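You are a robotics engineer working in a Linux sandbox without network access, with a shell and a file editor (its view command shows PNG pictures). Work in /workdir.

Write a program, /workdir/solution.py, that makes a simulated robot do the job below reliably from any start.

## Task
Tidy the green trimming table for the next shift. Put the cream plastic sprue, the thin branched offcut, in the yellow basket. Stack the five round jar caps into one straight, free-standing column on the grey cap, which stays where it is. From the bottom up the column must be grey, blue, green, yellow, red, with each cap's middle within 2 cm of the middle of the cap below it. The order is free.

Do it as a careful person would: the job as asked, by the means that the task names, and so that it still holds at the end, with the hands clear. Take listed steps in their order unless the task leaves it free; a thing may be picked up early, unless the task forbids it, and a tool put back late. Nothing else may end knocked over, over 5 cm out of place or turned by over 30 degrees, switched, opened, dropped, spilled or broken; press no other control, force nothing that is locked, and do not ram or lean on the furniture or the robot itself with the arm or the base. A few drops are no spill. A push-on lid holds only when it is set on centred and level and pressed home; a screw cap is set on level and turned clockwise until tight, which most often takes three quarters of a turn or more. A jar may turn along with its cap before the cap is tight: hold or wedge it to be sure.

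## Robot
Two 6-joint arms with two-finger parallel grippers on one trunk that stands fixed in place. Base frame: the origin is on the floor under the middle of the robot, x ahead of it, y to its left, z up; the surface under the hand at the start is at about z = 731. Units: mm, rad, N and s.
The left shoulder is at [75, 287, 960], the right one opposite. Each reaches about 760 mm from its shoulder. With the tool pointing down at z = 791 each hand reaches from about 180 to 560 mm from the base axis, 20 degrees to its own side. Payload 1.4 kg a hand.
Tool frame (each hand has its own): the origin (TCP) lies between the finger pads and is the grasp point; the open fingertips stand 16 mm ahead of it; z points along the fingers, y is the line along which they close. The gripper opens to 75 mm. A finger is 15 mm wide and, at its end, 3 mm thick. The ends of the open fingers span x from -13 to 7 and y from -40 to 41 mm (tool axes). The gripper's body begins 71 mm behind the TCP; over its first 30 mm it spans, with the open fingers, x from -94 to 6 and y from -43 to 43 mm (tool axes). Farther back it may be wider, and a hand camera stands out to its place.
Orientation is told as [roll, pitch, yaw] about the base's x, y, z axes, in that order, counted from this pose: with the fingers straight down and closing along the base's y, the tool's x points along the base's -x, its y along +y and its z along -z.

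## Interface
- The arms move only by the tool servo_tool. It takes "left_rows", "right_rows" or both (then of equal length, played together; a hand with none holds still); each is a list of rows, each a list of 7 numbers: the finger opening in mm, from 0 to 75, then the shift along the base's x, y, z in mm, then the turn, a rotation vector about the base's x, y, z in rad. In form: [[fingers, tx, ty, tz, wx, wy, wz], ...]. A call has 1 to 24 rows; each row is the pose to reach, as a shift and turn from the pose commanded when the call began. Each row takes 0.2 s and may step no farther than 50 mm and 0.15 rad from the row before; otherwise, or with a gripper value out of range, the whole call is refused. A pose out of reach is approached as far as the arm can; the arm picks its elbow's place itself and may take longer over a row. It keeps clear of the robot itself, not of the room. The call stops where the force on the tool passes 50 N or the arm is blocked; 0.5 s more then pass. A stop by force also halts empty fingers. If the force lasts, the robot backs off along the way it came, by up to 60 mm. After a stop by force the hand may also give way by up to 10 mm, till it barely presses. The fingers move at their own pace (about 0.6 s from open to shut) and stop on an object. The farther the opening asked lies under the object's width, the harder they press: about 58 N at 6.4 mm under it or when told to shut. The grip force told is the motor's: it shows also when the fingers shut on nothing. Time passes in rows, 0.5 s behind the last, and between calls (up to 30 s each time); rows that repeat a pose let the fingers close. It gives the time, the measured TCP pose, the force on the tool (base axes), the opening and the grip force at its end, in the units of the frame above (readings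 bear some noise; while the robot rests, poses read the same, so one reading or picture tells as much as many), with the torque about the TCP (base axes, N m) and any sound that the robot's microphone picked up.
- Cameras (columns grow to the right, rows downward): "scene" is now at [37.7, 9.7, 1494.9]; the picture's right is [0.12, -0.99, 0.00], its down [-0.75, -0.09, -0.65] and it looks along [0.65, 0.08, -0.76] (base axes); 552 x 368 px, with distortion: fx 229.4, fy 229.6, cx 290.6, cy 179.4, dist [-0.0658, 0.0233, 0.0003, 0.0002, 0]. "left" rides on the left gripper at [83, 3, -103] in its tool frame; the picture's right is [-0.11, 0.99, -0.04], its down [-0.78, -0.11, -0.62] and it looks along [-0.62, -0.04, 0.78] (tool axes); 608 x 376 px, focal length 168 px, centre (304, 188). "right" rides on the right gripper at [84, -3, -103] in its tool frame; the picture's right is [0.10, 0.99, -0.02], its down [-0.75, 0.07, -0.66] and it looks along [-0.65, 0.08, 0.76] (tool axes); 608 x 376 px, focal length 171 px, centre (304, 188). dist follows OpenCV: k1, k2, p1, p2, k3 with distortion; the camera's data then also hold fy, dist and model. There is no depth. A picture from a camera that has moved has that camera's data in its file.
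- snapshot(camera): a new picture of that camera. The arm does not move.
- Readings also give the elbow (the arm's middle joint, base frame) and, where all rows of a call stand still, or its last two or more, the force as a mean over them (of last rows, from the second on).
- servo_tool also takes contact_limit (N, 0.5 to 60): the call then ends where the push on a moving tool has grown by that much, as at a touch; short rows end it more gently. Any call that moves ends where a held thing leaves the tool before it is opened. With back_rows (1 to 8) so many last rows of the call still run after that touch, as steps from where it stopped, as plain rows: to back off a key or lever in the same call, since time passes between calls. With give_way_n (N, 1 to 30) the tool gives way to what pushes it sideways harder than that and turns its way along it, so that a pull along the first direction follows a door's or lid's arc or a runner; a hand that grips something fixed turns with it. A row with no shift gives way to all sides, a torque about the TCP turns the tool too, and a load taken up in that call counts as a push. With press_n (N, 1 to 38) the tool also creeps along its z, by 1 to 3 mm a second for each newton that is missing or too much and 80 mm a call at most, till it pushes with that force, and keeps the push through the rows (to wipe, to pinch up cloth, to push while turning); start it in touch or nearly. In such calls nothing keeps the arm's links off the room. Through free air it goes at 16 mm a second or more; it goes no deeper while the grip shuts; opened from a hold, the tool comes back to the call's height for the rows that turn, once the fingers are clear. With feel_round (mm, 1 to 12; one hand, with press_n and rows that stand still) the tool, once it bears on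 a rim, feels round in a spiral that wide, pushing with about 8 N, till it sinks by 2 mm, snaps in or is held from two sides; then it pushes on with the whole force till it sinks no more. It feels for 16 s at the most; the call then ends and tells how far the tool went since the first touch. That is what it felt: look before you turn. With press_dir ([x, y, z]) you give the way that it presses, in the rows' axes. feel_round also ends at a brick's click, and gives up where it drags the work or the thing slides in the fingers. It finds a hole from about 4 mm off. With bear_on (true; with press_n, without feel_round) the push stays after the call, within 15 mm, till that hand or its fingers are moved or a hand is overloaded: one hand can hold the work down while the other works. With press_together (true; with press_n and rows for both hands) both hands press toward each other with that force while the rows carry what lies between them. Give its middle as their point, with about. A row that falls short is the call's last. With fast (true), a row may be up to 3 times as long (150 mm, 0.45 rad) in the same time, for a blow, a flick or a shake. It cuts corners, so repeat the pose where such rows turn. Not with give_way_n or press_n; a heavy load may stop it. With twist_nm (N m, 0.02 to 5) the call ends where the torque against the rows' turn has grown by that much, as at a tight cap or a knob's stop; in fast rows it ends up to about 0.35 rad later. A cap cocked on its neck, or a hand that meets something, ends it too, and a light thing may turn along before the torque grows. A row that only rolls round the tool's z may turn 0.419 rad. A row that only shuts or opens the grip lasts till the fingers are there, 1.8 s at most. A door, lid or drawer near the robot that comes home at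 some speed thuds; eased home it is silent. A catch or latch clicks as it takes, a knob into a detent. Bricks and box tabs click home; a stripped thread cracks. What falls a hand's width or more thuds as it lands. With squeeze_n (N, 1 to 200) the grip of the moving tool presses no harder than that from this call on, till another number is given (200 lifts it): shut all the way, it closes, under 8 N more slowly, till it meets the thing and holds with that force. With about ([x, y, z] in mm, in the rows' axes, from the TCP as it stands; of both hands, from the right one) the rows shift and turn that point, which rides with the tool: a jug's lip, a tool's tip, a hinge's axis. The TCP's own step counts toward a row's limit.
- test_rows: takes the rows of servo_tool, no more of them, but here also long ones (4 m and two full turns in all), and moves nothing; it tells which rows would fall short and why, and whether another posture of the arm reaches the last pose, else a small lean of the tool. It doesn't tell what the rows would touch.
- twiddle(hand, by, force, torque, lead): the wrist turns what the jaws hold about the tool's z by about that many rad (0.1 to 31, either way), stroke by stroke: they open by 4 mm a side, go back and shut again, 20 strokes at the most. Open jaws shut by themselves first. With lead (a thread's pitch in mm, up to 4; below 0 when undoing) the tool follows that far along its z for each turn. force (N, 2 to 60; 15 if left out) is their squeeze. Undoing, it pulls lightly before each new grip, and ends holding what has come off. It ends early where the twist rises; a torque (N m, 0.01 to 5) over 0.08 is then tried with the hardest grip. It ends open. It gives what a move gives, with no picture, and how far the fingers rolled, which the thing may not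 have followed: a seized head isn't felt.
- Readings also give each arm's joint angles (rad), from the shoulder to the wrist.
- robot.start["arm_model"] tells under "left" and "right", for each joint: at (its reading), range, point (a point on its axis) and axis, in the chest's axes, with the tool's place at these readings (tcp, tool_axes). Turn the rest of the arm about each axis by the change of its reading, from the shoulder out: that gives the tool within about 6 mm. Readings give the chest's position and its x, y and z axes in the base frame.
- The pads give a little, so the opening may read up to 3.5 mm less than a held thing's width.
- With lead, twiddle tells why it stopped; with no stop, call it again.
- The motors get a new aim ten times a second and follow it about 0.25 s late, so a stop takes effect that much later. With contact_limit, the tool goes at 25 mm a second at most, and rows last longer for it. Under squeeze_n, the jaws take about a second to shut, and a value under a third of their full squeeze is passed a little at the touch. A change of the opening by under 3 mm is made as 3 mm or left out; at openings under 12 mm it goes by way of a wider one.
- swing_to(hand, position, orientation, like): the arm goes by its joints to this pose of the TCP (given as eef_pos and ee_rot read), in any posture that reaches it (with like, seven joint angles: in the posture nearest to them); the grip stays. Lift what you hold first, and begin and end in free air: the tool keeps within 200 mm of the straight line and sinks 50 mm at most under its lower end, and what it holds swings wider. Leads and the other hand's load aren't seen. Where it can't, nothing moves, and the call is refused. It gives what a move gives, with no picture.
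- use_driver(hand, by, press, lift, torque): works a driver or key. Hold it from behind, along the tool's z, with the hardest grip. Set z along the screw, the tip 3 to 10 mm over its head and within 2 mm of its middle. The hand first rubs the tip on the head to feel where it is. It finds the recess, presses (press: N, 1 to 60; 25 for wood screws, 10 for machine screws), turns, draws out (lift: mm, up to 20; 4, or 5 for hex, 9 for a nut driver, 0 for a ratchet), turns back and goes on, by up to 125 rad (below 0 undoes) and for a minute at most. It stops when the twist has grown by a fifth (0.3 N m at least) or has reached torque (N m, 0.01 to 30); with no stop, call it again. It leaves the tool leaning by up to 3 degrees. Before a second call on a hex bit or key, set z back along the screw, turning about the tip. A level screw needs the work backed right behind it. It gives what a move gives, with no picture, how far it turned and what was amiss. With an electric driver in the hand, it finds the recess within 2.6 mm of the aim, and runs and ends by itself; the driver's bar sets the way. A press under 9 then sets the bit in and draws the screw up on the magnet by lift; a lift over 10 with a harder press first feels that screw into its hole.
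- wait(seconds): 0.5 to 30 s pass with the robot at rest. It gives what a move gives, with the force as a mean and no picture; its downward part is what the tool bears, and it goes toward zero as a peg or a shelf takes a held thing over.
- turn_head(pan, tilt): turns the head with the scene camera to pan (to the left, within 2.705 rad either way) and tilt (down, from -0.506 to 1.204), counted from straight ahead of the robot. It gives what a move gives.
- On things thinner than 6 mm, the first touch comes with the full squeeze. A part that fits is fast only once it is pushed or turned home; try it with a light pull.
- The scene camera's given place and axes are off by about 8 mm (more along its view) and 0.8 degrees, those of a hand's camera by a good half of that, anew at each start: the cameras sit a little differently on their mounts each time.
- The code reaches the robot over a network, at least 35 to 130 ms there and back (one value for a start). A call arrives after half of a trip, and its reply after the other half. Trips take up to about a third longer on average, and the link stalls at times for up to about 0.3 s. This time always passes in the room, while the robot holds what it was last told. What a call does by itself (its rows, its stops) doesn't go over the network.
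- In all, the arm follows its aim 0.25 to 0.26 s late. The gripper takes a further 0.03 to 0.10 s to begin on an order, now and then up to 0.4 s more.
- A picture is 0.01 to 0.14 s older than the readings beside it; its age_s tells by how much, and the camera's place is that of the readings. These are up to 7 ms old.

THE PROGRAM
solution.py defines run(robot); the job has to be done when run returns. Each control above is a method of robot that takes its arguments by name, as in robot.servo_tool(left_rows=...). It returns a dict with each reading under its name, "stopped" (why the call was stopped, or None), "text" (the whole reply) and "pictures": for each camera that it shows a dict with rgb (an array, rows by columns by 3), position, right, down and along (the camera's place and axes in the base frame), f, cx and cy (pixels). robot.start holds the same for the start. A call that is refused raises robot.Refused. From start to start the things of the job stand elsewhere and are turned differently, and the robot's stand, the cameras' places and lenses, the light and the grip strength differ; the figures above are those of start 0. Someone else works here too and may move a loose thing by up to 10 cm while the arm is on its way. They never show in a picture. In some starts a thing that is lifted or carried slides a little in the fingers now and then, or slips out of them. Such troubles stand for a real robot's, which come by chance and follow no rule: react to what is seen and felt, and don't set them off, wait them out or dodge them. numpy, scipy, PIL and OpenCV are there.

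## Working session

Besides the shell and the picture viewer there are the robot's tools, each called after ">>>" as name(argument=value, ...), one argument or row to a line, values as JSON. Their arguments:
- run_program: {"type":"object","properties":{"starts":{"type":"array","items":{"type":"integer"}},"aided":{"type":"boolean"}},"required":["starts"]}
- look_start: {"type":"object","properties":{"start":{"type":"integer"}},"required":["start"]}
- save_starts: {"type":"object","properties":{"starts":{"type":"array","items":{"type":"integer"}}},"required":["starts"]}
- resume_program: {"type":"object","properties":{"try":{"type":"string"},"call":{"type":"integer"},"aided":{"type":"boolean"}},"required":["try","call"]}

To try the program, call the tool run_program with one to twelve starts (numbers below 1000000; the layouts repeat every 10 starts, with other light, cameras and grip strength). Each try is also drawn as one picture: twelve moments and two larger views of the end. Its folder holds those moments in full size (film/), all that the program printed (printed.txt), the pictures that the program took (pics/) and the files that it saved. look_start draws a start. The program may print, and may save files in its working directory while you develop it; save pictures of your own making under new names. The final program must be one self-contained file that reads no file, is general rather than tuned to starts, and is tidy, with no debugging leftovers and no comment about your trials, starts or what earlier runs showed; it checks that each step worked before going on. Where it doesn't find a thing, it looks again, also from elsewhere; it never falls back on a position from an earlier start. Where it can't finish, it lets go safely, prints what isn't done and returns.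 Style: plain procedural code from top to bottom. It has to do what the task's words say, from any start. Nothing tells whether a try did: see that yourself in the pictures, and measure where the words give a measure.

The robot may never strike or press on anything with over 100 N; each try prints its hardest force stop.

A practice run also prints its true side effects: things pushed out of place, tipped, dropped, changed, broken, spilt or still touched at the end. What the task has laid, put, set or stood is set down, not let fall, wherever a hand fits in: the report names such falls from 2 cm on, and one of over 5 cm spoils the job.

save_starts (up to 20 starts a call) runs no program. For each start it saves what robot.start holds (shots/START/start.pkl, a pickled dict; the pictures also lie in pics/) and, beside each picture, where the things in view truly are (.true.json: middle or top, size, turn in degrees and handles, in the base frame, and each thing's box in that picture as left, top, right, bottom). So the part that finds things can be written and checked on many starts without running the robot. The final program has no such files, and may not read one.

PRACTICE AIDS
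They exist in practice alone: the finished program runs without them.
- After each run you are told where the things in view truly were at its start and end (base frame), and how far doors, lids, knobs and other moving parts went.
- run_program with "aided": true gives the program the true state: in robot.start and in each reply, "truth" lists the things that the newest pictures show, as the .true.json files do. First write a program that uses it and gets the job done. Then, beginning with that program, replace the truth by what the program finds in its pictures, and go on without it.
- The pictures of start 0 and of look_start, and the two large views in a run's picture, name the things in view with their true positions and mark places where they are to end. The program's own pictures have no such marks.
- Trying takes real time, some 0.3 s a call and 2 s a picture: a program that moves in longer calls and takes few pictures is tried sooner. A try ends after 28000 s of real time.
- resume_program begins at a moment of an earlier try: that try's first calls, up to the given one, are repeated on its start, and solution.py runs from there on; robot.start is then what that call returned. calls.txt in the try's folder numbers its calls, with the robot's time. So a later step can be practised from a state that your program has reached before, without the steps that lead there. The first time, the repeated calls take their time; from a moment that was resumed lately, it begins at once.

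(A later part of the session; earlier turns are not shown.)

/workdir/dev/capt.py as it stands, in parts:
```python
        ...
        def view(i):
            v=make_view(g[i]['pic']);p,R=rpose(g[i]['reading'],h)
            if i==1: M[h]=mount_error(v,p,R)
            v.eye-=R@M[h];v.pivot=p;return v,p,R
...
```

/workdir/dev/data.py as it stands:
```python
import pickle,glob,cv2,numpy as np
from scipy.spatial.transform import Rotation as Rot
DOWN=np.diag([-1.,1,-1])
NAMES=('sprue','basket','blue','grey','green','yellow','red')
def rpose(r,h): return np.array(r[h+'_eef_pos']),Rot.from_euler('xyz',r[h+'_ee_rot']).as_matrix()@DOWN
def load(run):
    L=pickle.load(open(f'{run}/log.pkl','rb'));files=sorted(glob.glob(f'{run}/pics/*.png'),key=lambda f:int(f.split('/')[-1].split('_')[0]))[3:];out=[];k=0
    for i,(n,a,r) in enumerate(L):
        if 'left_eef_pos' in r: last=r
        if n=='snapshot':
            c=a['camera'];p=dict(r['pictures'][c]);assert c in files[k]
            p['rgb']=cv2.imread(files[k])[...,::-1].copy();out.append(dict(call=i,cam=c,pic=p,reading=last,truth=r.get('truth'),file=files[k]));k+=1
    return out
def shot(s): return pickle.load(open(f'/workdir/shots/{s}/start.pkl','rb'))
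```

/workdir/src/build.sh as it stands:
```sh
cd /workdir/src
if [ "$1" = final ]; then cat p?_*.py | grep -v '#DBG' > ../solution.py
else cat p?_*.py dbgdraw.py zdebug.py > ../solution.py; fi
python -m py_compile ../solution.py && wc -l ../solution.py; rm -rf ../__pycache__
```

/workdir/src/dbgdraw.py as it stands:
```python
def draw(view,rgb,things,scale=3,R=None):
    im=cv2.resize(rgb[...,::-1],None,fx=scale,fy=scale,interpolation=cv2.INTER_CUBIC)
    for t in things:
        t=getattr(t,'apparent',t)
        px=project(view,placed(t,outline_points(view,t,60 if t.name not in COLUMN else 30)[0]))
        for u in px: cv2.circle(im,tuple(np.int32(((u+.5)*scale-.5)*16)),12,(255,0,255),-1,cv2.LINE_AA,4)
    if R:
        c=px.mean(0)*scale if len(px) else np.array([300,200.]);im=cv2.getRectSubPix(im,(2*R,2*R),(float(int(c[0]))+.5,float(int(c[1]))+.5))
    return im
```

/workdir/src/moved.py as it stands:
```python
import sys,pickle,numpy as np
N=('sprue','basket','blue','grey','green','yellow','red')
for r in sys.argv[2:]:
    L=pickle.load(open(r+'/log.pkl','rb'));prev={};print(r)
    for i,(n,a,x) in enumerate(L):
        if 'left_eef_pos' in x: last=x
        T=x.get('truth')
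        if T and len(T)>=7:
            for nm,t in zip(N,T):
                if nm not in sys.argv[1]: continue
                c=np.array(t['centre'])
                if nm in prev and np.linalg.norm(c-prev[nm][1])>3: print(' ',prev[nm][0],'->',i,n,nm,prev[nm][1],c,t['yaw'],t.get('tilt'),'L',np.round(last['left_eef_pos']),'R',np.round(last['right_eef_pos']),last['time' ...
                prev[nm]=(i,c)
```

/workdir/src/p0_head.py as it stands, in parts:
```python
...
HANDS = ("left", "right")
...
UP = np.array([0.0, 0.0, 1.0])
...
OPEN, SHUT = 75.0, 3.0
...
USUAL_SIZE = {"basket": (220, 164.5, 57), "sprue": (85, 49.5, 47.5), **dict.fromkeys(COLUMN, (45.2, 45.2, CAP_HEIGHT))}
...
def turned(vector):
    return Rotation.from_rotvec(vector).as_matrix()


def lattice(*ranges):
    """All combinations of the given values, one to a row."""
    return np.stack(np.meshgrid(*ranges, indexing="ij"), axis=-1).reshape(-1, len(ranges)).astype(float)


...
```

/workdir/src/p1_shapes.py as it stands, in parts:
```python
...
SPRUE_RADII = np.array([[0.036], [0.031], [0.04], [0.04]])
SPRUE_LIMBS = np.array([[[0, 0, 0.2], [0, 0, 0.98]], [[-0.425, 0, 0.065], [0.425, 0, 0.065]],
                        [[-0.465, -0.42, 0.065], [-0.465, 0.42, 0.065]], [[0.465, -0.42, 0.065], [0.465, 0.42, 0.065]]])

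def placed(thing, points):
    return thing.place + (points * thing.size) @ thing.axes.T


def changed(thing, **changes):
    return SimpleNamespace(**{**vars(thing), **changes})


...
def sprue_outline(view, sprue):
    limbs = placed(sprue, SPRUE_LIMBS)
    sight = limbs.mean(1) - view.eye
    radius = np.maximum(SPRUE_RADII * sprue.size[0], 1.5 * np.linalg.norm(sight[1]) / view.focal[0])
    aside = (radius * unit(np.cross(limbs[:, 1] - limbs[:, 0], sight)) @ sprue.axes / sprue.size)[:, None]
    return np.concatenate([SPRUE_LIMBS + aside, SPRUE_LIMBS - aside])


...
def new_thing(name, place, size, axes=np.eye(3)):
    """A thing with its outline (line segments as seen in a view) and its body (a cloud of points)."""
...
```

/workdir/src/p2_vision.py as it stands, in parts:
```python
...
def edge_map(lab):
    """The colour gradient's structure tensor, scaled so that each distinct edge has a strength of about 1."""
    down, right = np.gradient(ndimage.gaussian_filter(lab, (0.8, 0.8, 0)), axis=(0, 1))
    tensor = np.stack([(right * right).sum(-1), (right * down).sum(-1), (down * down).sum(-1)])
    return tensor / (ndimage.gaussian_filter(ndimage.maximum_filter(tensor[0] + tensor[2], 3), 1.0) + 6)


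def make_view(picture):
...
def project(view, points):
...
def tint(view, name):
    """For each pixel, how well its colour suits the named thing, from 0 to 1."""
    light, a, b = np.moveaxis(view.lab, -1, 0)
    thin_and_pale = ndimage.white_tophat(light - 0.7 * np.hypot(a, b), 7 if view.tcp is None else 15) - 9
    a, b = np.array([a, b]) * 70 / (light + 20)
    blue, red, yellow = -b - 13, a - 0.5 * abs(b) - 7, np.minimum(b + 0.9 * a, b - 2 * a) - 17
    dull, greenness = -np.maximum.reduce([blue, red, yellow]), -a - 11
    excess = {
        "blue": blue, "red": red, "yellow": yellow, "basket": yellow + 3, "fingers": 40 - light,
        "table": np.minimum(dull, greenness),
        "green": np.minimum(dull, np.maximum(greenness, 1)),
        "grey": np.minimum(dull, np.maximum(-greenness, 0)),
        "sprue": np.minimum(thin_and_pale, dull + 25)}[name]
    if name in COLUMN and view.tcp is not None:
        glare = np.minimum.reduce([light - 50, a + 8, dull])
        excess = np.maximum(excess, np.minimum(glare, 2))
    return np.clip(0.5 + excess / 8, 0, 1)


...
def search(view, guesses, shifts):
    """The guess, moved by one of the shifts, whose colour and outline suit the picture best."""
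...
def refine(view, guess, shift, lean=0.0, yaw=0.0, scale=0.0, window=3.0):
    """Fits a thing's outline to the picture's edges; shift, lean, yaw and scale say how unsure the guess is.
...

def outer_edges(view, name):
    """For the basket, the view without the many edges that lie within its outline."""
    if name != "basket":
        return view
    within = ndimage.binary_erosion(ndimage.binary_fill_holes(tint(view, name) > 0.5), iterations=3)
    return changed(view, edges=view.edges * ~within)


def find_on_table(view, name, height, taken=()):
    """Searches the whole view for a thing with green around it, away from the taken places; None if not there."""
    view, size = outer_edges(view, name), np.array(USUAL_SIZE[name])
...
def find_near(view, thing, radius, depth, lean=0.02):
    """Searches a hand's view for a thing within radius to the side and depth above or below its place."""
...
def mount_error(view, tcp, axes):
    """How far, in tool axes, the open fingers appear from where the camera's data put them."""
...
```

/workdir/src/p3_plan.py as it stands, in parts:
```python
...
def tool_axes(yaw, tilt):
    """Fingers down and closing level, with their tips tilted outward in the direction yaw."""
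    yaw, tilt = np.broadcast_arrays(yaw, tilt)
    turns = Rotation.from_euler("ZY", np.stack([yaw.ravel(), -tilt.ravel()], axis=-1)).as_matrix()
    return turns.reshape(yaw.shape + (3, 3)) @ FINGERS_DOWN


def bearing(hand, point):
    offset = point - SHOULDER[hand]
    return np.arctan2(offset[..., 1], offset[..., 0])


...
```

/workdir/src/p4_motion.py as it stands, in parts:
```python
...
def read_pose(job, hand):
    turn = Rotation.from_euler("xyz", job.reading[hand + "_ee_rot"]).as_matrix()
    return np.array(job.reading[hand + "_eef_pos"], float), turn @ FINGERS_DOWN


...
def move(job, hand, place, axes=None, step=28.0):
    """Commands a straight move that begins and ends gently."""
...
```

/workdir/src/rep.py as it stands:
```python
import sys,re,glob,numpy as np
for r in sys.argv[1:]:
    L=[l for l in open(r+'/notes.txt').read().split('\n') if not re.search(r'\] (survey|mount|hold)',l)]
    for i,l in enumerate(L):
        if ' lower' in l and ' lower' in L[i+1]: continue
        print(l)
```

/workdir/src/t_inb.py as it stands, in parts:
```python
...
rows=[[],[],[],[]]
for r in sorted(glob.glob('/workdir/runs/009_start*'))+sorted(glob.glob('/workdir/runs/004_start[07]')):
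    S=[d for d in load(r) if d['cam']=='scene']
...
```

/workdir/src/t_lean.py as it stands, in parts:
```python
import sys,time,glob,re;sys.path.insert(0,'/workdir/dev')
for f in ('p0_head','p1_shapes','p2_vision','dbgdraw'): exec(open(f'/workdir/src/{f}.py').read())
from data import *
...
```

```bash
cd /workdir/src && cat > short.py <<'E'
import sys,glob,pickle,re,numpy as np
for r in sorted(glob.glob(f'/workdir/runs/{sys.argv[1]}_start*')):
    L=pickle.load(open(r+'/log.pkl','rb'));k=0
    for i,(n,a,x) in enumerate(L):
        if n!='servo_tool': continue
        h='left' if 'left_rows' in a else 'right'
        t=[l for l in x['text'].split('\n') if not l.startswith(('left_','right_','time','chest','head','tru','left joints','right joints')) and 'blocked' not in l]
        if t and k<4: k+=1;print(r[-7:],i,np.round(x[h+'_eef_pos']),np.round(x[h+'_ee_rot'],2),' / '.join(t).replace('out of reach, approached as far as the arm can','OOR')[:170])
E
python short.py 009; python short.py 010; python moved.py sprue,green ../runs/010_start23 | head -8; python rep.py ../runs/010_start23 | sed -n 5,16p
```

```text
start17 153 [ 293. -231.  791.] [-0.05 -0.39  0.3 ] right hand OOR: row 1 (row 1: the arm would meet the robot's body; short by 4.0 mm and 0.0 rad)
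start17 154 [ 293. -231.  791.] [-0.05 -0.39  0.3 ] right hand OOR: row 1 (row 1: the arm would meet the robot's body; short by 4.0 mm and 0.0 rad)
start18 2 [ 236. -356.  996.] [-0.01  0.   -0.4 ] the right forearm leant on something, up to 29 N / stops so far: 1
start18 3 [ 221. -362. 1000.] [-0.    0.04 -0.39] the right forearm leant on something, up to 22 N / stops so far: 2
start18 4 [ 219. -367. 1001.] [-0.    0.04 -0.4 ] the right forearm leant on something, up to 14 N / stops so far: 2
start18 7 [434. 184. 898.] [ 0.   -0.35 -0.31] the right forearm leant on something, up to 13 N / stops so far: 2
start19 219 [ 237. -292.  912.] [ 0.1  -0.22 -0.02] right hand OOR: row 7 (row 7: the arm would meet the robot's body; short by 35.0 mm and 0.14 rad)
start19 221 [ 238. -293.  911.] [ 0.1  -0.22 -0.02] right hand OOR: row 1 (row 1: the arm would meet the robot's body; short by 14.0 mm and 0.0 rad)
start19 225 [ 217. -373. 1036.] [ 0.06 -0.02 -0.44] right hand OOR: row 7 (row 7: joint 4 at its end (1 is at the shoulder); short by 28.0 mm and 0.105 rad) / the right forearm leant on something, up to 28 N
start19 228 [ 233. -270.  927.] [ 0.09 -0.27  0.1 ] right hand OOR: row 8 (row 8: the arm would meet the robot's body; short by 29.0 mm and 0.105 rad) / the right forearm leant on something, up to 27 N
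start27 150 [ 296. -232.  788.] [-0.05 -0.39  0.3 ] right hand OOR: row 2 (row 2: the arm would meet the robot's body; short by 9.0 mm and 0.0 rad)
start27 151 [ 296. -232.  788.] [-0.05 -0.39  0.3 ] right hand OOR: row 1 (row 1: the arm would meet the robot's body; short by 4.0 mm and 0.0 rad)
start28 2 [ 225. -359. 1000.] [-0.    0.04 -0.4 ] the right forearm leant on something, up to 15 N / stops so far: 1
start28 3 [ 219. -366. 1002.] [-0.    0.05 -0.4 ] the right forearm leant on something, up to 23 N / stops so far: 1
start28 6 [434. 190. 898.] [ 0.   -0.34 -0.28] the right forearm leant on something, up to 13 N / stops so far: 1
start28 8 [503. 179. 800.] [ 0.01 -0.35 -0.29] the right forearm leant on something, up to 12 N / stops so far: 1
../runs/010_start23
  31 -> 32 servo_tool sprue [474. -56. 744.] [477. -57. 744.] 60.0 0 L [ 230.  380. 1001.] R [456. -55. 789.] 58.9
  54 -> 55 servo_tool sprue [477. -57. 744.] [470. -61. 761.] 60.0 2 L [ 230.  380. 1001.] R [460. -56. 798.] 98.3
  55 -> 56 servo_tool sprue [470. -61. 761.] [468. -62. 771.] 60.0 2 L [ 230.  380. 1001.] R [458. -57. 808.] 99.5
  56 -> 57 servo_tool sprue [468. -62. 771.] [595. -55. 838.] 54.0 3 L [ 230.  380. 1001.] R [584. -55. 876.] 101.3
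  57 -> 58 servo_tool sprue [595. -55. 838.] [597. -54. 829.] 54.0 3 L [ 230.  380. 1001.] R [586. -54. 866.] 102.3
  59 -> 60 servo_tool sprue [597. -54. 829.] [657.   2. 833.] 54.0 3 L [ 230.  380. 1001.] R [650.   5. 872.] 106.0
  60 -> 61 servo_tool sprue [657.   2. 833.] [660.   3. 825.] 54.0 4 L [ 230.  380. 1001.] R [652.   7. 864.] 107.4
[14] offset right [10.8 15.3 0.0] lean [-0.2 4.4 0.1]
[16] sprue right 655.6 50.0 44.0
[18] sight sprue [457.9 -54.5 748.2] off [-17.1 -4.9 21.1] lean [-0.2 -0.4 0.2] q 23.8
[20] sight sprue [459.3 -53.1 747.6] off [1.4 1.4 -0.6] lean [-0.2 -0.3 0.2] q 23.5
[31]    lower [0.2 0.6 -2.6] lag 5.6 pushed 2.0
[33] SETBACK the fingers have missed the sprue
[37] sprue right 655.6 50.0 44.0
[39] sight sprue [469.6 -47.7 737.8] off [-8.6 3.9 10.6] lean [-0.8 0.3 0.8] q 27.9
[41] sight sprue [468.5 -50.5 740.0] off [-1.2 -2.8 2.3] lean [-0.2 0.6 0.2] q 32.1
[53]    lower [0.5 0.3 -0.9] lag 6.1 pushed 0.0
[54] picked [25.5 -0.2 31.0]
[55] lift 12
```

```bash
cd /workdir/src && python - <<'E'
import pickle,numpy as np,cv2
L=pickle.load(open('/workdir/runs/010_start28/log.pkl','rb'));aim=np.array(L[0][2]['left_eef_pos']);o=[]
for i,(n,a,x) in enumerate(L[:60]):
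    if n=='servo_tool' and 'left_rows' in a:
        d=np.array(a['left_rows'][-1][1:4]);aim+=d
        if np.linalg.norm(d)>16: print(i,aim.round(),(x['left_eef_pos']-aim).round(),'out of reach' in x['text'] and [l[60:] for l in x['text'].split('\n') if 'out of reach' in l])
a=cv2.imread('/workdir/runs/010_start23/fits.png')[:180,540:1440]
cv2.imwrite('/workdir/dev/m1.png',cv2.resize(a,None,fx=1.8,fy=1.8,interpolation=cv2.INTER_CUBIC))
E
cd ../runs; for r in 009* 010*; do echo $r $(grep 'survey sprue' $r/notes.txt | sed -n 3p | cut -d']' -f3) $(grep -h 'sight sprue' $r/notes.txt | head -2 | sed -E 's/.*(off[^]]*\]).*(q.*)/\1 \2/') $(grep -h '] load' $r/notes.txt | head -1| sed -E 's/.*(off[^]]*\]).*(q.*)/\1 \2/'); done
```

```text
1 [ 230.  380. 1000.] [ 4.  2. -1.] False
6 [434. 187. 898.] [0. 2. 1.] False
8 [502. 178. 796.] [0. 1. 4.] False
10 [503. 173. 765.] [8. 3. 7.] False
12 [503. 173. 815.] [  0.   4. -11.] False
13 [ 230.  380. 1000.] [ 3. -1. -4.] False
16 [ 352. -131.  895.] [6. 3. 2.] False
18 [ 400. -196.  800.] [ 2.  7. 13.] ['w 5 (row 5: the arm is stretched; short by 11.0 mm and 0.0 rad)']
20 [ 406. -205.  773.] [-3. 14. 37.] ['w 1 (row 1: the arm is stretched; short by 8.0 mm and 0.0 rad)']
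22 [ 406. -205.  843.] [ -6.  18. -27.] ['w 4 (row 4: the arm is stretched; short by 7.0 mm and 0.0 rad)']
23 [ 230.  380. 1000.] [ -6.  15. -15.] False
40 [536. -87. 806.] [ -7.  21. -12.] False
45 [560. -98. 790.] [-6. 17. -9.] False
54 [ 561. -108.  802.] [ -8.  21. -28.] False
56 [580.  80. 845.] [ -9.  15. -23.] False
59 [580.  80. 889.] [ -9.  18. -27.] False
009_start11 89.4 q 52.5 off [6.9 -0.8 -2.1] q 61.0 off [1.5 0.1 -0.4] q 54.8 off [-2.9 1.1 -0.7] q 45.0
009_start12 85.4 q 41.2 off [5.4 -2.3 -6.9] q 57.8 off [1.0 0.4 1.3] q 47.3 off [0.9 -0.7 2.0] q 41.4
009_start13 79.3 q 36.0 off [-12.2 4.6 12.2] q 33.5 off [0.4 0.2 0.3] q 33.4 off [5.2 2.7 -3.7] q 45.8
009_start14 78.0 q 31.6 off [-0.1 6.5 10.3] q 40.2 off [0.1 -2.7 -1.3] q 43.8 off [5.0 -2.7 -3.5] q 34.5
009_start15 78.1 q 41.0 off [5.9 12.3 9.2] q 65.4 off [2.8 2.2 -1.0] q 62.0 off [-2.2 0.7 -0.1] q 47.4
009_start16 86.3 q 44.9 off [-1.4 4.1 7.8] q 56.5 off [-0.9 -0.9 0.8] q 50.9 off [-0.5 -1.3 -1.0] q 46.2
010_start17 77.7 q 39.2 off [-6.7 -3.0 7.0] q 41.1 off [1.8 -1.9 -0.7] q 35.8 off [-1.2 -0.7 -0.9] q 45.6
010_start18 83.7 q 36.3 off [-13.0 -4.4 17.9] q 44.2 off [-0.8 -0.1 0.7] q 46.2 off [8.6 -3.1 -7.0] q 44.7
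010_start19 82.8 q 41.1 off [10.3 -3.5 -3.1] q 26.2 off [-1.3 -2.5 1.8] q 23.2 off [1.7 0.9 0.4] q 47.8
010_start20 80.6 q 43.8 off [1.2 -2.8 -7.4] q 56.3 off [0.5 -1.6 -0.6] q 50.7 off [-4.1 2.1 -0.6] q 42.2
010_start21 91.2 q 44.1 off [6.3 -5.8 -3.4] q 51.5 off [0.5 0.0 -0.6] q 40.2 off [-3.7 1.5 0.7] q 39.3
010_start22 84.9 q 45.2 off [3.6 -3.0 -4.3] q 44.9 off [-0.4 0.1 1.6] q 49.7 off [1.0 -0.8 1.6] q 39.9
010_start23 80.3 q 44.3 off [-17.1 -4.9 21.1] q 23.8 off [1.4 1.4 -0.6] q 23.5 off [7.9 5.4 -3.9] q 37.0
010_start24 77.5 q 37.5 off [1.8 7.4 10.6] q 45.7 off [2.6 -0.5 -2.1] q 47.3 off [7.4 -3.1 -6.4] q 41.9
010_start25 79.4 q 37.4 off [10.5 11.4 5.2] q 63.0 off [1.0 1.9 0.1] q 62.2 off [-0.5 0.9 1.0] q 50.6
010_start26 84.3 q 46.8 off [1.5 1.2 8.0] q 55.0 off [-1.5 1.1 -0.4] q 52.0 off [-0.5 0.1 0.2] q 41.5
010_start27 80.3 q 37.1 off [-6.1 -4.0 5.4] q 44.0 off [1.2 -1.7 -0.7] q 41.3 off [-1.8 -1.2 -0.9] q 40.4
010_start28 82.7 q 40.6 off [-7.6 17.6 10.5] q 57.8 off [2.6 2.3 -0.3] q 57.4 off [14.7 -7.7 -5.9] q 45.9
```

View /workdir/dev/m1.png

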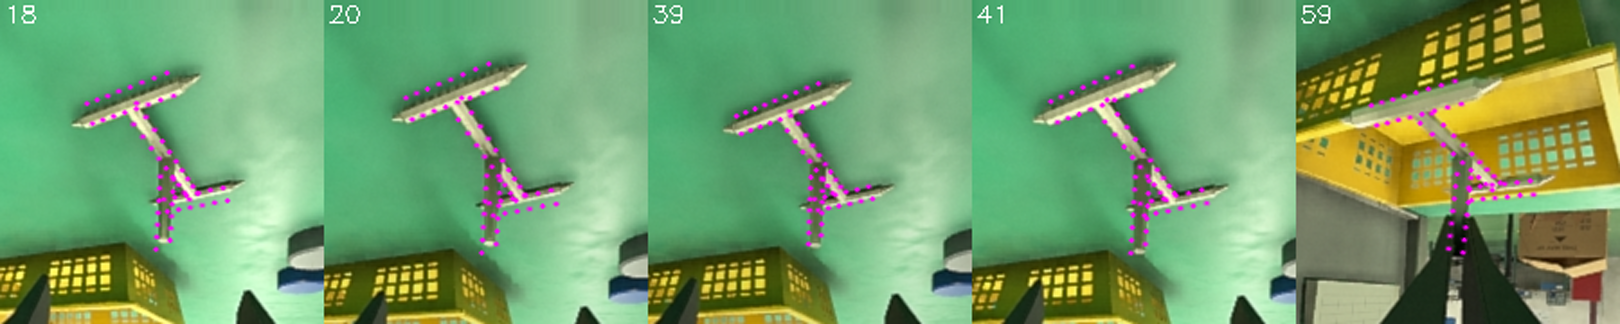

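```bash
cd /workdir/src && cat > t_spr0.py <<'E'
import sys,time,glob,re;sys.path.insert(0,'/workdir/dev')
for f in ('p0_head','p1_shapes','p2_vision','dbgdraw'): exec(open(f'/workdir/src/{f}.py').read())
from data import *
def note(*a): pass
C=[]
for r in sorted(glob.glob('/workdir/runs/009_start*')+glob.glob('/workdir/runs/010_start*')):
    A={d['call']:d for d in load(r)};N=open(r+'/notes.txt').read()
    size=float(re.findall(r'survey sprue \[.*?\] (\S+)',N)[1])
    for m in list(re.finditer(r'\[(\d+)\] sight sprue \[(.*?)\] off \[(.*?)\]',N))[:2]:
        D=A[int(m[1])];h=D['cam'];p,R=rpose(D['reading'],h)
        lean=np.radians([float(x) for x in re.findall(r'offset '+h+r' .* lean \[(.*?)\]',N[:m.start()])[-1].split()])
        v=make_view(D['pic']);e=mount_error(v,p,R)
        if e is None: continue
        Lw=R@turned(lean)@R.T
        v=changed(v,eye=p+Lw@(v.eye-R@e-p),axes=v.axes@Lw.T,tcp=p,rgb=D['pic']['rgb'])
        got=np.array(m[2].split(),float)
        C.append(dict(run=r[-7:],view=v,got=got,guess=got-np.array(m[3].split(),float),size=size,truth=dict(zip(NAMES,A[min(A)]['truth']))))
pickle.dump(C,open('/tmp/spr.pkl','wb'))
E
python t_spr0.py; cat > t_spr1.py <<'E'
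import sys,time,glob,re;sys.path.insert(0,'/workdir/dev')
for f in ('p0_head','p1_shapes','p2_vision','dbgdraw'): exec(open(f'/workdir/src/{f}.py').read())
from data import *
C=pickle.load(open('/tmp/spr.pkl','rb'));rows=[[],[],[]]
for c in [c for c in C[1::2] if c['run'][-2:] in ('13','18','19','23','24','25','22','17')]:
    v=c['view'];u=project(v,c['got']+12*UP).astype(int);cr=lambda im:im[max(u[1]-60,0):max(u[1]-60,0)+120,u[0]-66:u[0]+66]
    g=np.log(v.rgb.astype(float)+8)
    rows[0].append(cr(v.rgb[...,::-1]))
    rows[1].append(cr(np.clip(220+(g[...,0]-g[...,1])*200,0,255).astype(np.uint8)[...,None].repeat(3,2)))
    rows[2].append(cr(np.clip(220+v.lab[...,1]*5,0,255).astype(np.uint8)[...,None].repeat(3,2)))
cv2.imwrite('/workdir/dev/m1.png',cv2.resize(np.vstack([np.hstack(r) for r in rows]),None,fx=1.7,fy=1.7,interpolation=cv2.INTER_CUBIC))
print({c['run']:c['truth']['sprue']['size'] for c in C[:20]})
E
python t_spr1.py
```

```text
{'start11': [91.0, 53.0, 51.0], 'start12': [85.0, 49.0, 49.0], 'start13': [80.0, 46.0, 45.0], 'start14': [79.0, 46.0, 46.0], 'start15': [81.0, 47.0, 45.0], 'start16': [87.0, 50.0, 47.0], 'start17': [81.0, 47.0, 46.0], 'start18': [85.0, 49.0, 47.0], 'start19': [81.0, 47.0, 45.0], 'start20': [82.0, 48.0, 46.0]}
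```

View /workdir/dev/m1.png

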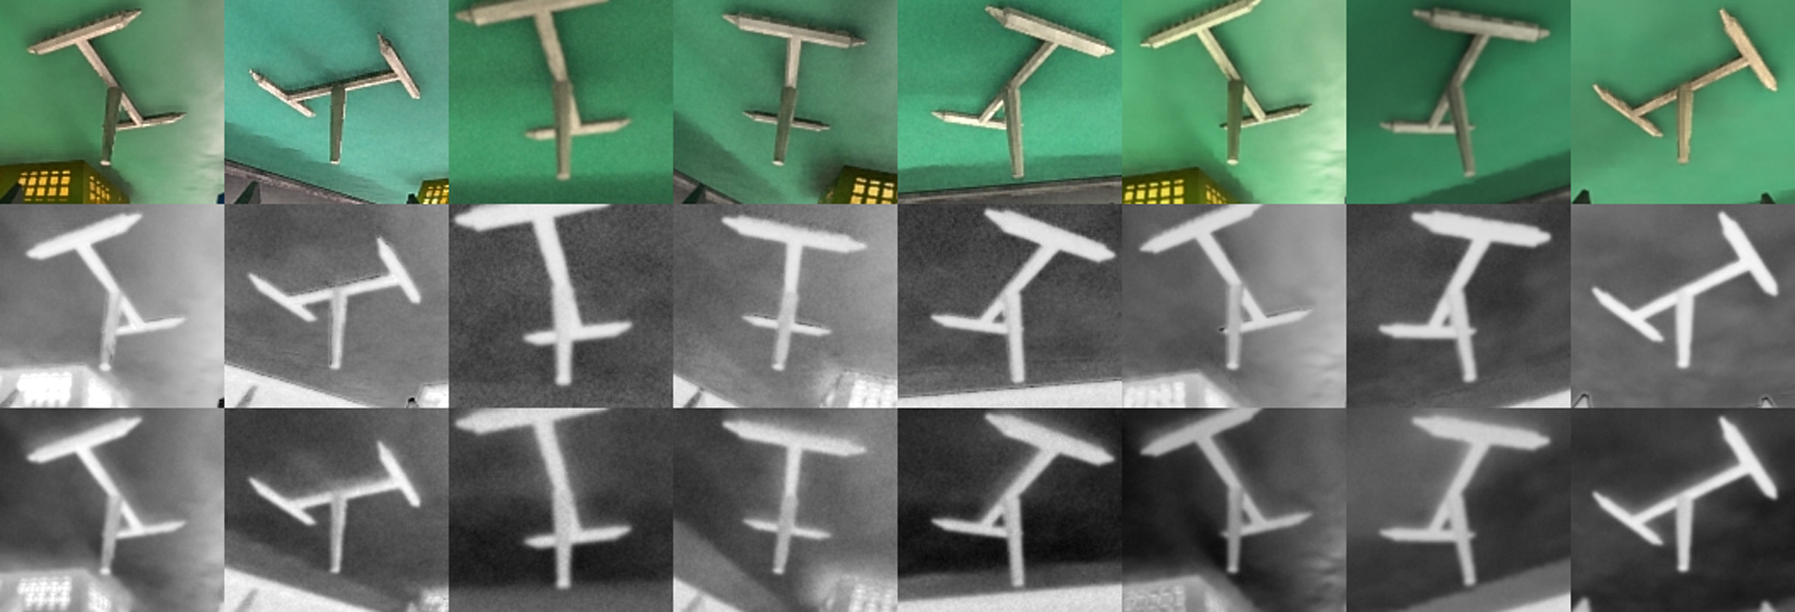

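```bash
cd /workdir/src && cat > ed.py <<'E'
import re
def sub(f,a,b,n=1):
    s=open(f).read(); assert s.count(a)>=1,(f,a); open(f,'w').write(s.replace(a,b) if n==0 else s.replace(a,b,n))
def put(f,name,text):
    s=open(f).read(); m=re.search(r'^def '+name+r'\(.*?(?=\n\n\n|\n+\Z)',s,flags=re.S|re.M); assert m,name
    open(f,'w').write(s[:m.start()]+text.strip('\n')+s[m.end():])
E
python - <<'E'
from ed import *
put('p2_vision.py','outer_edges','''
def outer_edges(view, name):
    """The view without the edges that mislead: those within the basket, and the shadows of the sprue's thin limbs."""
    if name == "basket":
        within = ndimage.binary_erosion(ndimage.binary_fill_holes(tint(view, name) > 0.5), iterations=3)
        return changed(view, edges=view.edges * ~within)
    if name == "sprue":
        return changed(view, edges=edge_map(view.lab[..., 1:]))
    return view
''')
sub('p2_vision.py','''    thin_and_pale = ndimage.white_tophat(light - 0.7 * np.hypot(a, b), 7 if view.tcp is None else 15) - 9
''','''    thin_and_pale = ndimage.white_tophat(a - 0.3 * abs(b), 7 if view.tcp is None else 19) - 6
''')
sub('p1_shapes.py','''SPRUE_LIMBS = np''','''SPRUE_TIPS = np.array([[0, 0, 1.04], [-0.465, -0.52, 0.065], [-0.465, 0.52, 0.065], [0.465, -0.52, 0.065], [0.465, 0.52, 0.065]])
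SPRUE_LIMBS = np''')
sub('p1_shapes.py','''    return np.concatenate([SPRUE_LIMBS + aside, SPRUE_LIMBS - aside])''','''    flanks = [SPRUE_LIMBS + aside, SPRUE_LIMBS - aside]
    tips = [np.stack([flank.reshape(8, 3)[[1, 4, 5, 6, 7]], SPRUE_TIPS], axis=1) for flank in flanks]
    return np.concatenate(flanks + tips)''')
E
cat > t_spr2.py <<'E'
import sys,time,glob,re;sys.path.insert(0,'/workdir/dev')
for f in ('p0_head','p1_shapes','p2_vision','dbgdraw'): exec(open(f'/workdir/src/{f}.py').read())
from data import *
C=pickle.load(open('/tmp/spr.pkl','rb'));ims=[]
for i,c in enumerate(C):
    v=c['view'];t=c['truth']['sprue']
    if i==0 or C[i-1]['run']!=c['run']: g0=c['guess'];print();print(c['run'],end=' ')
    g=new_thing('sprue',g0,np.array(USUAL_SIZE['sprue'])*t['size'][0]/85,turned(UP*np.radians(t['yaw'])))
    f=find_near(v,g,30,16)
    print('old',(c['got']-g0)[2].round(),'new',(f.place-g0).round().astype(int),'q%.0f'%(f.quality*100),end=' | ')
    if i%2: ims.append(draw(v,v.rgb,[f],2,120))
while len(ims)%6: ims.append(0*ims[0])
cv2.imwrite('/workdir/dev/m1.png',np.vstack([np.hstack(ims[i:i+6]) for i in range(0,len(ims),6)]))
E
python t_spr2.py
```

```text
start11 old -2.0 new [ 7 -1 -4] q63 | old -2.0 new [ 8  0 -4] q57 | 
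start12 old -7.0 new [ 4 -1 -4] q53 | old -6.0 new [ 3 -1 -3] q48 | 
start13 old 12.0 new [-7  7  9] q50 | old 12.0 new [-7  8 10] q50 | 
start14 old 10.0 new [ 1  5 10] q53 | old 9.0 new [0 3 9] q52 | 
start15 old 9.0 new [10 10  5] q67 | old 8.0 new [11 12  5] q65 | 
start16 old 8.0 new [-2  5  8] q60 | old 8.0 new [-3  4  8] q60 | 
start17 old 7.0 new [-1 -2  4] q60 | old 6.0 new [ 0 -5  4] q59 | 
start18 old 18.0 new [-16  -2  19] q42 | old 19.0 new [-17  -1  20] q41 | 
start19 old -3.0 new [ 0 -5  3] q51 | old -1.0 new [-1 -8  4] q44 | 
start20 old -7.0 new [ 1 -3 -9] q65 | old -8.0 new [ 1 -3 -9] q60 | 
start21 old -3.0 new [ 4 -3 -3] q51 | old -4.0 new [ 4 -3 -4] q50 | 
start22 old -4.0 new [ 3 -2 -3] q55 | old -3.0 new [ 3 -2 -2] q52 | 
start23 old 21.0 new [-4  5  9] q49 | old 20.0 new [-5  5  9] q47 | 
start24 old 11.0 new [4 5 9] q54 | old 9.0 new [6 6 8] q52 | 
start25 old 5.0 new [11 10  4] q68 | old 5.0 new [12 12  5] q64 | 
start26 old 8.0 new [2 2 8] q62 | old 8.0 new [1 1 7] q57 | 
start27 old 5.0 new [-5 -3  5] q59 | old 5.0 new [-5 -4  4] q54 | 
start28 old 10.0 new [-2 13  7] q53 | old 10.0 new [ 0 15  7] q49 | 
```

View /workdir/dev/m1.png

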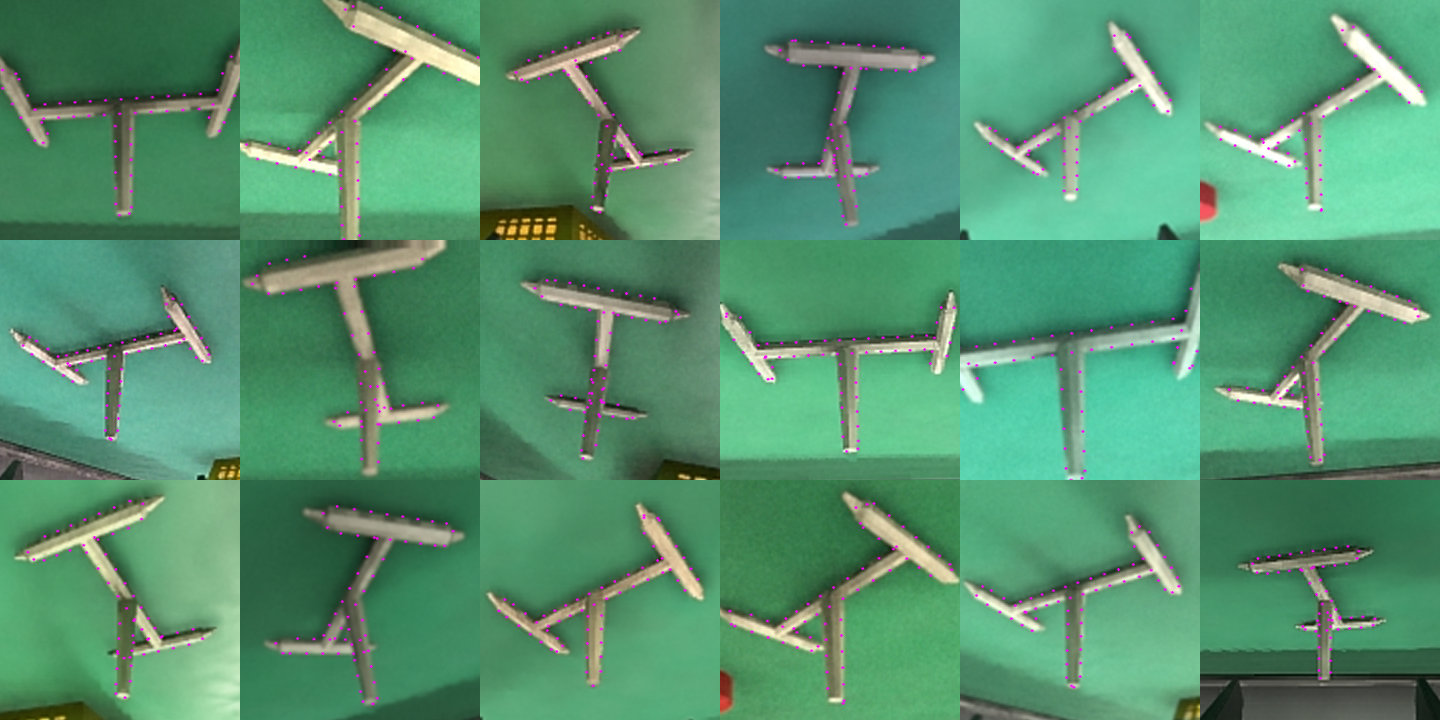

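```bash
cd /workdir/src && cat > t_spr3.py <<'E'
import sys,time,glob,re;sys.path.insert(0,'/workdir/dev')
for f in ('p0_head','p1_shapes','p2_vision','dbgdraw'): exec(open(f'/workdir/src/{f}.py').read())
from data import *
C=pickle.load(open('/tmp/spr.pkl','rb'))[1::2]
for c in C:
    v=c['view'];t=c['truth']['sprue']
    c['f']=find_near(v,new_thing('sprue',c['got'],np.array(USUAL_SIZE['sprue'])*t['size'][0]/85,turned(UP*np.radians(t['yaw']))),20,16).apparent;c['v']=outer_edges(v,'sprue')
tint=lambda v,n:np.ones(v.lab.shape[:2])
def setp(p):
    SPRUE_RADII[:,0]=p[[0,1,2,2]];SPRUE_LIMBS[2,:,0]=-p[3];SPRUE_LIMBS[3,:,0]=p[3];SPRUE_TIPS[1:,0]=p[3]*np.array([-1,-1,1,1])
    SPRUE_LIMBS[2:,:,2]=SPRUE_TIPS[1:,2]=p[4];SPRUE_LIMBS[2:,:,1]=[-p[5],p[5]];SPRUE_TIPS[1:,1]=p[6]*np.array([-1,1,-1,1]);SPRUE_LIMBS[0,1,2]=p[7];SPRUE_TIPS[0,2]=p[7]+.04
def ev(p):
    setp(p);return np.mean([refine(c['v'],c['f'],(20,20,10),lean=.02,yaw=.1,window=3).edge for c in C])
p=np.array([.036,.031,.04,.465,.065,.42,.52,.99]);st=np.array([.003,.003,.004,.012,.012,.02,.02,.02]);b=ev(p);print(b)
for it in range(3):
    for k in range(8):
        for s in (1,-1):
            q=p.copy();q[k]+=s*st[k];e=ev(q)
            if e>b+.001: p,b=q,e;break
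    print(p.round(3),round(b,3))
E
time python t_spr3.py
```

```text
0.5390272133982708
[0.039 0.034 0.036 0.465 0.077 0.44  0.54  0.99 ] 0.604
[0.039 0.034 0.036 0.465 0.077 0.44  0.56  1.01 ] 0.613
[0.039 0.034 0.036 0.465 0.077 0.44  0.58  0.99 ] 0.621
real	0m22.922s
user	0m22.820s
sys	0m0.280s
```

```bash
cd /workdir/src && python - <<'E'
import re
s=open('p1_shapes.py').read()
a=s.index('SPRUE_RADII');b=s.index('\n\n\ndef placed')
s=s[:a]+'''SPRUE_RADII = np.array([[0.038], [0.033], [0.036], [0.036]])
SPRUE_LIMBS = np.array([[[0, 0, 0.2], [0, 0, 0.99]], [[-0.425, 0, 0.07], [0.425, 0, 0.07]],
                        *(lattice([end], [-0.44, 0.44], [0.075]) for end in (-0.465, 0.465))])
SPRUE_TIPS = np.array([[0, 0, 1.03], *lattice([-0.465, 0.465], [-0.55, 0.55], [0.075])])'''+s[b:]
open('p1_shapes.py','w').write(s)
E
python t_spr2.py; echo; cat > t_spr4.py <<'E'
import sys,time,glob,re;sys.path.insert(0,'/workdir/dev')
for f in ('p0_head','p1_shapes','p2_vision','dbgdraw'): exec(open(f'/workdir/src/{f}.py').read())
from data import *
Q=[]
def note(*a): Q.append(a)
from multiprocessing import Pool
def one(r):
    S=[d for d in load(r) if d['cam']=='scene'];t=S[0]['truth'][0];Q.clear()
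    for D in (S[0],S[-3],S[-1]): find_on_table(make_view(D['pic']),'sprue',t['foot_top_z'][0])
    return f"{r[-7:]} {(Q[0][2]-t['centre'])[:2].round()} size {Q[0][3]-t['size'][0]:+.1f} q{Q[0][-1]:.0f} false {Q[1][-1]:.0f} {Q[2][-1]:.0f}"
with Pool(2) as p: print('\n'.join(p.map(one,sorted(glob.glob('/workdir/runs/009_start*')+glob.glob('/workdir/runs/010_start*')))))
E
time python t_spr4.py
```

```text
start11 old -2.0 new [ 7 -1 -4] q68 | old -2.0 new [ 7  0 -4] q63 | 
start12 old -7.0 new [ 1  0 -2] q62 | old -6.0 new [ 1  0 -1] q59 | 
start13 old 12.0 new [-8  7  9] q57 | old 12.0 new [-9  7 10] q60 | 
start14 old 10.0 new [ 0  6 11] q58 | old 9.0 new [ 0  4 10] q57 | 
start15 old 9.0 new [ 9 10  5] q70 | old 8.0 new [11 12  5] q71 | 
start16 old 8.0 new [-3  5  9] q64 | old 8.0 new [-4  5  9] q65 | 
start17 old 7.0 new [-2 -2  4] q66 | old 6.0 new [-1 -5  4] q63 | 
start18 old 18.0 new [-17  -1  19] q53 | old 19.0 new [-17  -2  19] q47 | 
start19 old -3.0 new [-1 -6  4] q58 | old -1.0 new [-2 -9  4] q53 | 
start20 old -7.0 new [ 0 -3 -9] q70 | old -8.0 new [ 1 -3 -9] q66 | 
start21 old -3.0 new [ 3 -3 -3] q58 | old -4.0 new [ 3 -3 -4] q58 | 
start22 old -4.0 new [ 2 -2 -2] q61 | old -3.0 new [ 1 -1 -1] q61 | 
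start23 old 21.0 new [-5  4  9] q57 | old 20.0 new [-6  4 11] q56 | 
start24 old 11.0 new [ 3  6 10] q58 | old 9.0 new [4 7 9] q55 | 
start25 old 5.0 new [10 10  5] q70 | old 5.0 new [11 12  5] q71 | 
start26 old 8.0 new [1 3 8] q66 | old 8.0 new [0 2 7] q63 | 
start27 old 5.0 new [-6 -3  5] q64 | old 5.0 new [-6 -5  5] q61 | 
start28 old 10.0 new [-5 15  9] q59 | old 10.0 new [-2 17  8] q56 | 
start11 [-6. 10.] size -0.4 q49 false 6 6
start12 [11. -3.] size +1.5 q49 false 10 9
start13 [-10. -13.] size +1.0 q41 false 8 9
start14 [-13.   5.] size +0.2 q40 false 8 7
start15 [-9. -1.] size -2.0 q45 false 9 6
start16 [24.  4.] size +0.8 q53 false 9 9
start17 [-19.   7.] size -2.4 q45 false 8 10
start18 [-2. -2.] size +0.6 q43 false 9 9
start19 [21.  3.] size +2.9 q44 false 12 12
start20 [13. -3.] size -0.4 q46 false 11 12
start21 [-12.  -7.] size +0.9 q53 false 9 8
start22 [-2. 10.] size +0.5 q46 false 11 10
start23 [ -8. -10.] size +1.6 q49 false 8 9
start24 [-18.  18.] size -0.1 q40 false 6 8
start25 [-13.   5.] size -0.7 q43 false 8 9
start26 [-3. 12.] size -0.9 q49 false 11 11
start27 [3. 5.] size -1.8 q40 false 6 7
start28 [-14.   7.] size -2.3 q45 false 8 6
real	0m33.796s
user	0m58.086s
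sys	0m4.403s
```

```bash
cd /workdir/src && cat p0_head.py p1_shapes.py p2_vision.py p3_plan.py p4_motion.py | grep -v '#DBG' > ../solution.py && cat >> ../solution.py <<'E'
import pickle
def run(robot):
    job=SimpleNamespace(robot=robot,reading=robot.start,fingers=dict.fromkeys(HANDS,OPEN),lean=dict.fromkeys(HANDS,np.eye(3)))
    job.aim={h:read_pose(job,h) for h in HANDS}
    for h,p in (('left',np.array([270,380,885.])),('right',np.array([270,-380,885.])),('right',np.array([400,-200,900.]))):
        move(job,h,p,tool_axes(bearing(h,p),0.0));print('out of reach' in job.reading['text'],job.reading[h+'_eef_pos'])
        if p[1]==-380: robot.turn_head(pan=0,tilt=1.0);robot.snapshot(camera='scene')
    out=[];h='right';p0,R0=job.aim[h]
    for b,z,t,y in np.r_[lattice([-30,0,20,40,60],[700,750,800,850,900,950],[0,10,20,32,46],[0]),lattice([0,30,60],[720,780,860],[6,24],[-50,50])]:
        R=tool_axes(np.radians(b+y),np.radians(t));w=Rotation.from_matrix(R@R0.T).as_rotvec()
        rs=np.linspace(420 if t<15 else 500,130,24)
        P=np.array([[60+r*np.cos(np.radians(b)),-300+r*np.sin(np.radians(b)),z] for r in rs])
        try: x=robot.test_rows(right_rows=[[75,*(p-p0).tolist(),*w.tolist()] for p in P])['text']
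        except robot.Refused as e: x='REF'+str(e)
        out.append((b,z,t,y,rs,P,R,x))
    pickle.dump(out,open('self.pkl','wb'))
E
```

```text
(no output)
```

>>> run_program(
  starts=[18],
  aided=true,
)

```text
start 18: the program ran to its end; ended at 22 s after 191 calls; force stops 0; side effects: none; picture: runs/011_start18/film.png
truly, at the start (base frame, mm): sprue middle [564.0, -85.0, 726.0], turned 150.0 degrees; runner basket middle [692.0, 64.0, 731.0], turned 156.0 degrees; jar closure middle [501.0, 178.0, 711.0], turned 76.0 degrees; jar closure middle [478.0, 30.0, 711.0], turned -39.0 degrees; jar closure middle [364.0, 60.0, 711.0], turned 46.0 degrees; jar closure middle [315.0, -14.0, 711.0], turned 103.0 degrees; jar closure middle [408.0, -189.0, 711.0], turned -108.0 degrees; work sheet clipboard middle [648.0, -347.0, 989.0], turned -129.0 degrees
truly, at the end (base frame, mm): sprue middle [564.0, -85.0, 726.0], turned 150.0 degrees; runner basket middle [692.0, 64.0, 731.0], turned 156.0 degrees; jar closure middle [501.0, 178.0, 711.0], turned 76.0 degrees; jar closure middle [478.0, 30.0, 711.0], turned -39.0 degrees; jar closure middle [364.0, 60.0, 711.0], turned 46.0 degrees; jar closure middle [315.0, -14.0, 711.0], turned 103.0 degrees; jar closure middle [408.0, -189.0, 711.0], turned -108.0 degrees; work sheet clipboard middle [648.0, -347.0, 989.0], turned -129.0 degrees; first piece clipboard middle [494.0, -534.0, 989.0], turned -129.0 degrees; empty clipboard middle [802.0, -159.0, 989.0], turned -129.0 degrees
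False [270.7, 379.5, 886.9]
False [268.9, -380.4, 887.8]
False [397.5, -200.6, 903.2]
```

```bash
cd /workdir/src && sh build.sh && cat > t_self.py <<'E'
import pickle,re,numpy as np
O=pickle.load(open('/workdir/runs/011_start18/self.pkl','rb'))
print(O[7][-1][:700])
E
python t_self.py; ls ../runs/011_start18/pics
```

```text
952 ../solution.py
right hand would fall short: row 16, 17, 18, 19, 20, 21, 22, 23, 24 (row 16: the arm would meet the robot's body; short by 9.0 mm and 0.0 rad; no clear posture reaches the last pose from here)
000_left.json
000_left.png
000_right.json
000_right.png
000_scene.json
000_scene.png
005_scene.json
005_scene.png
```

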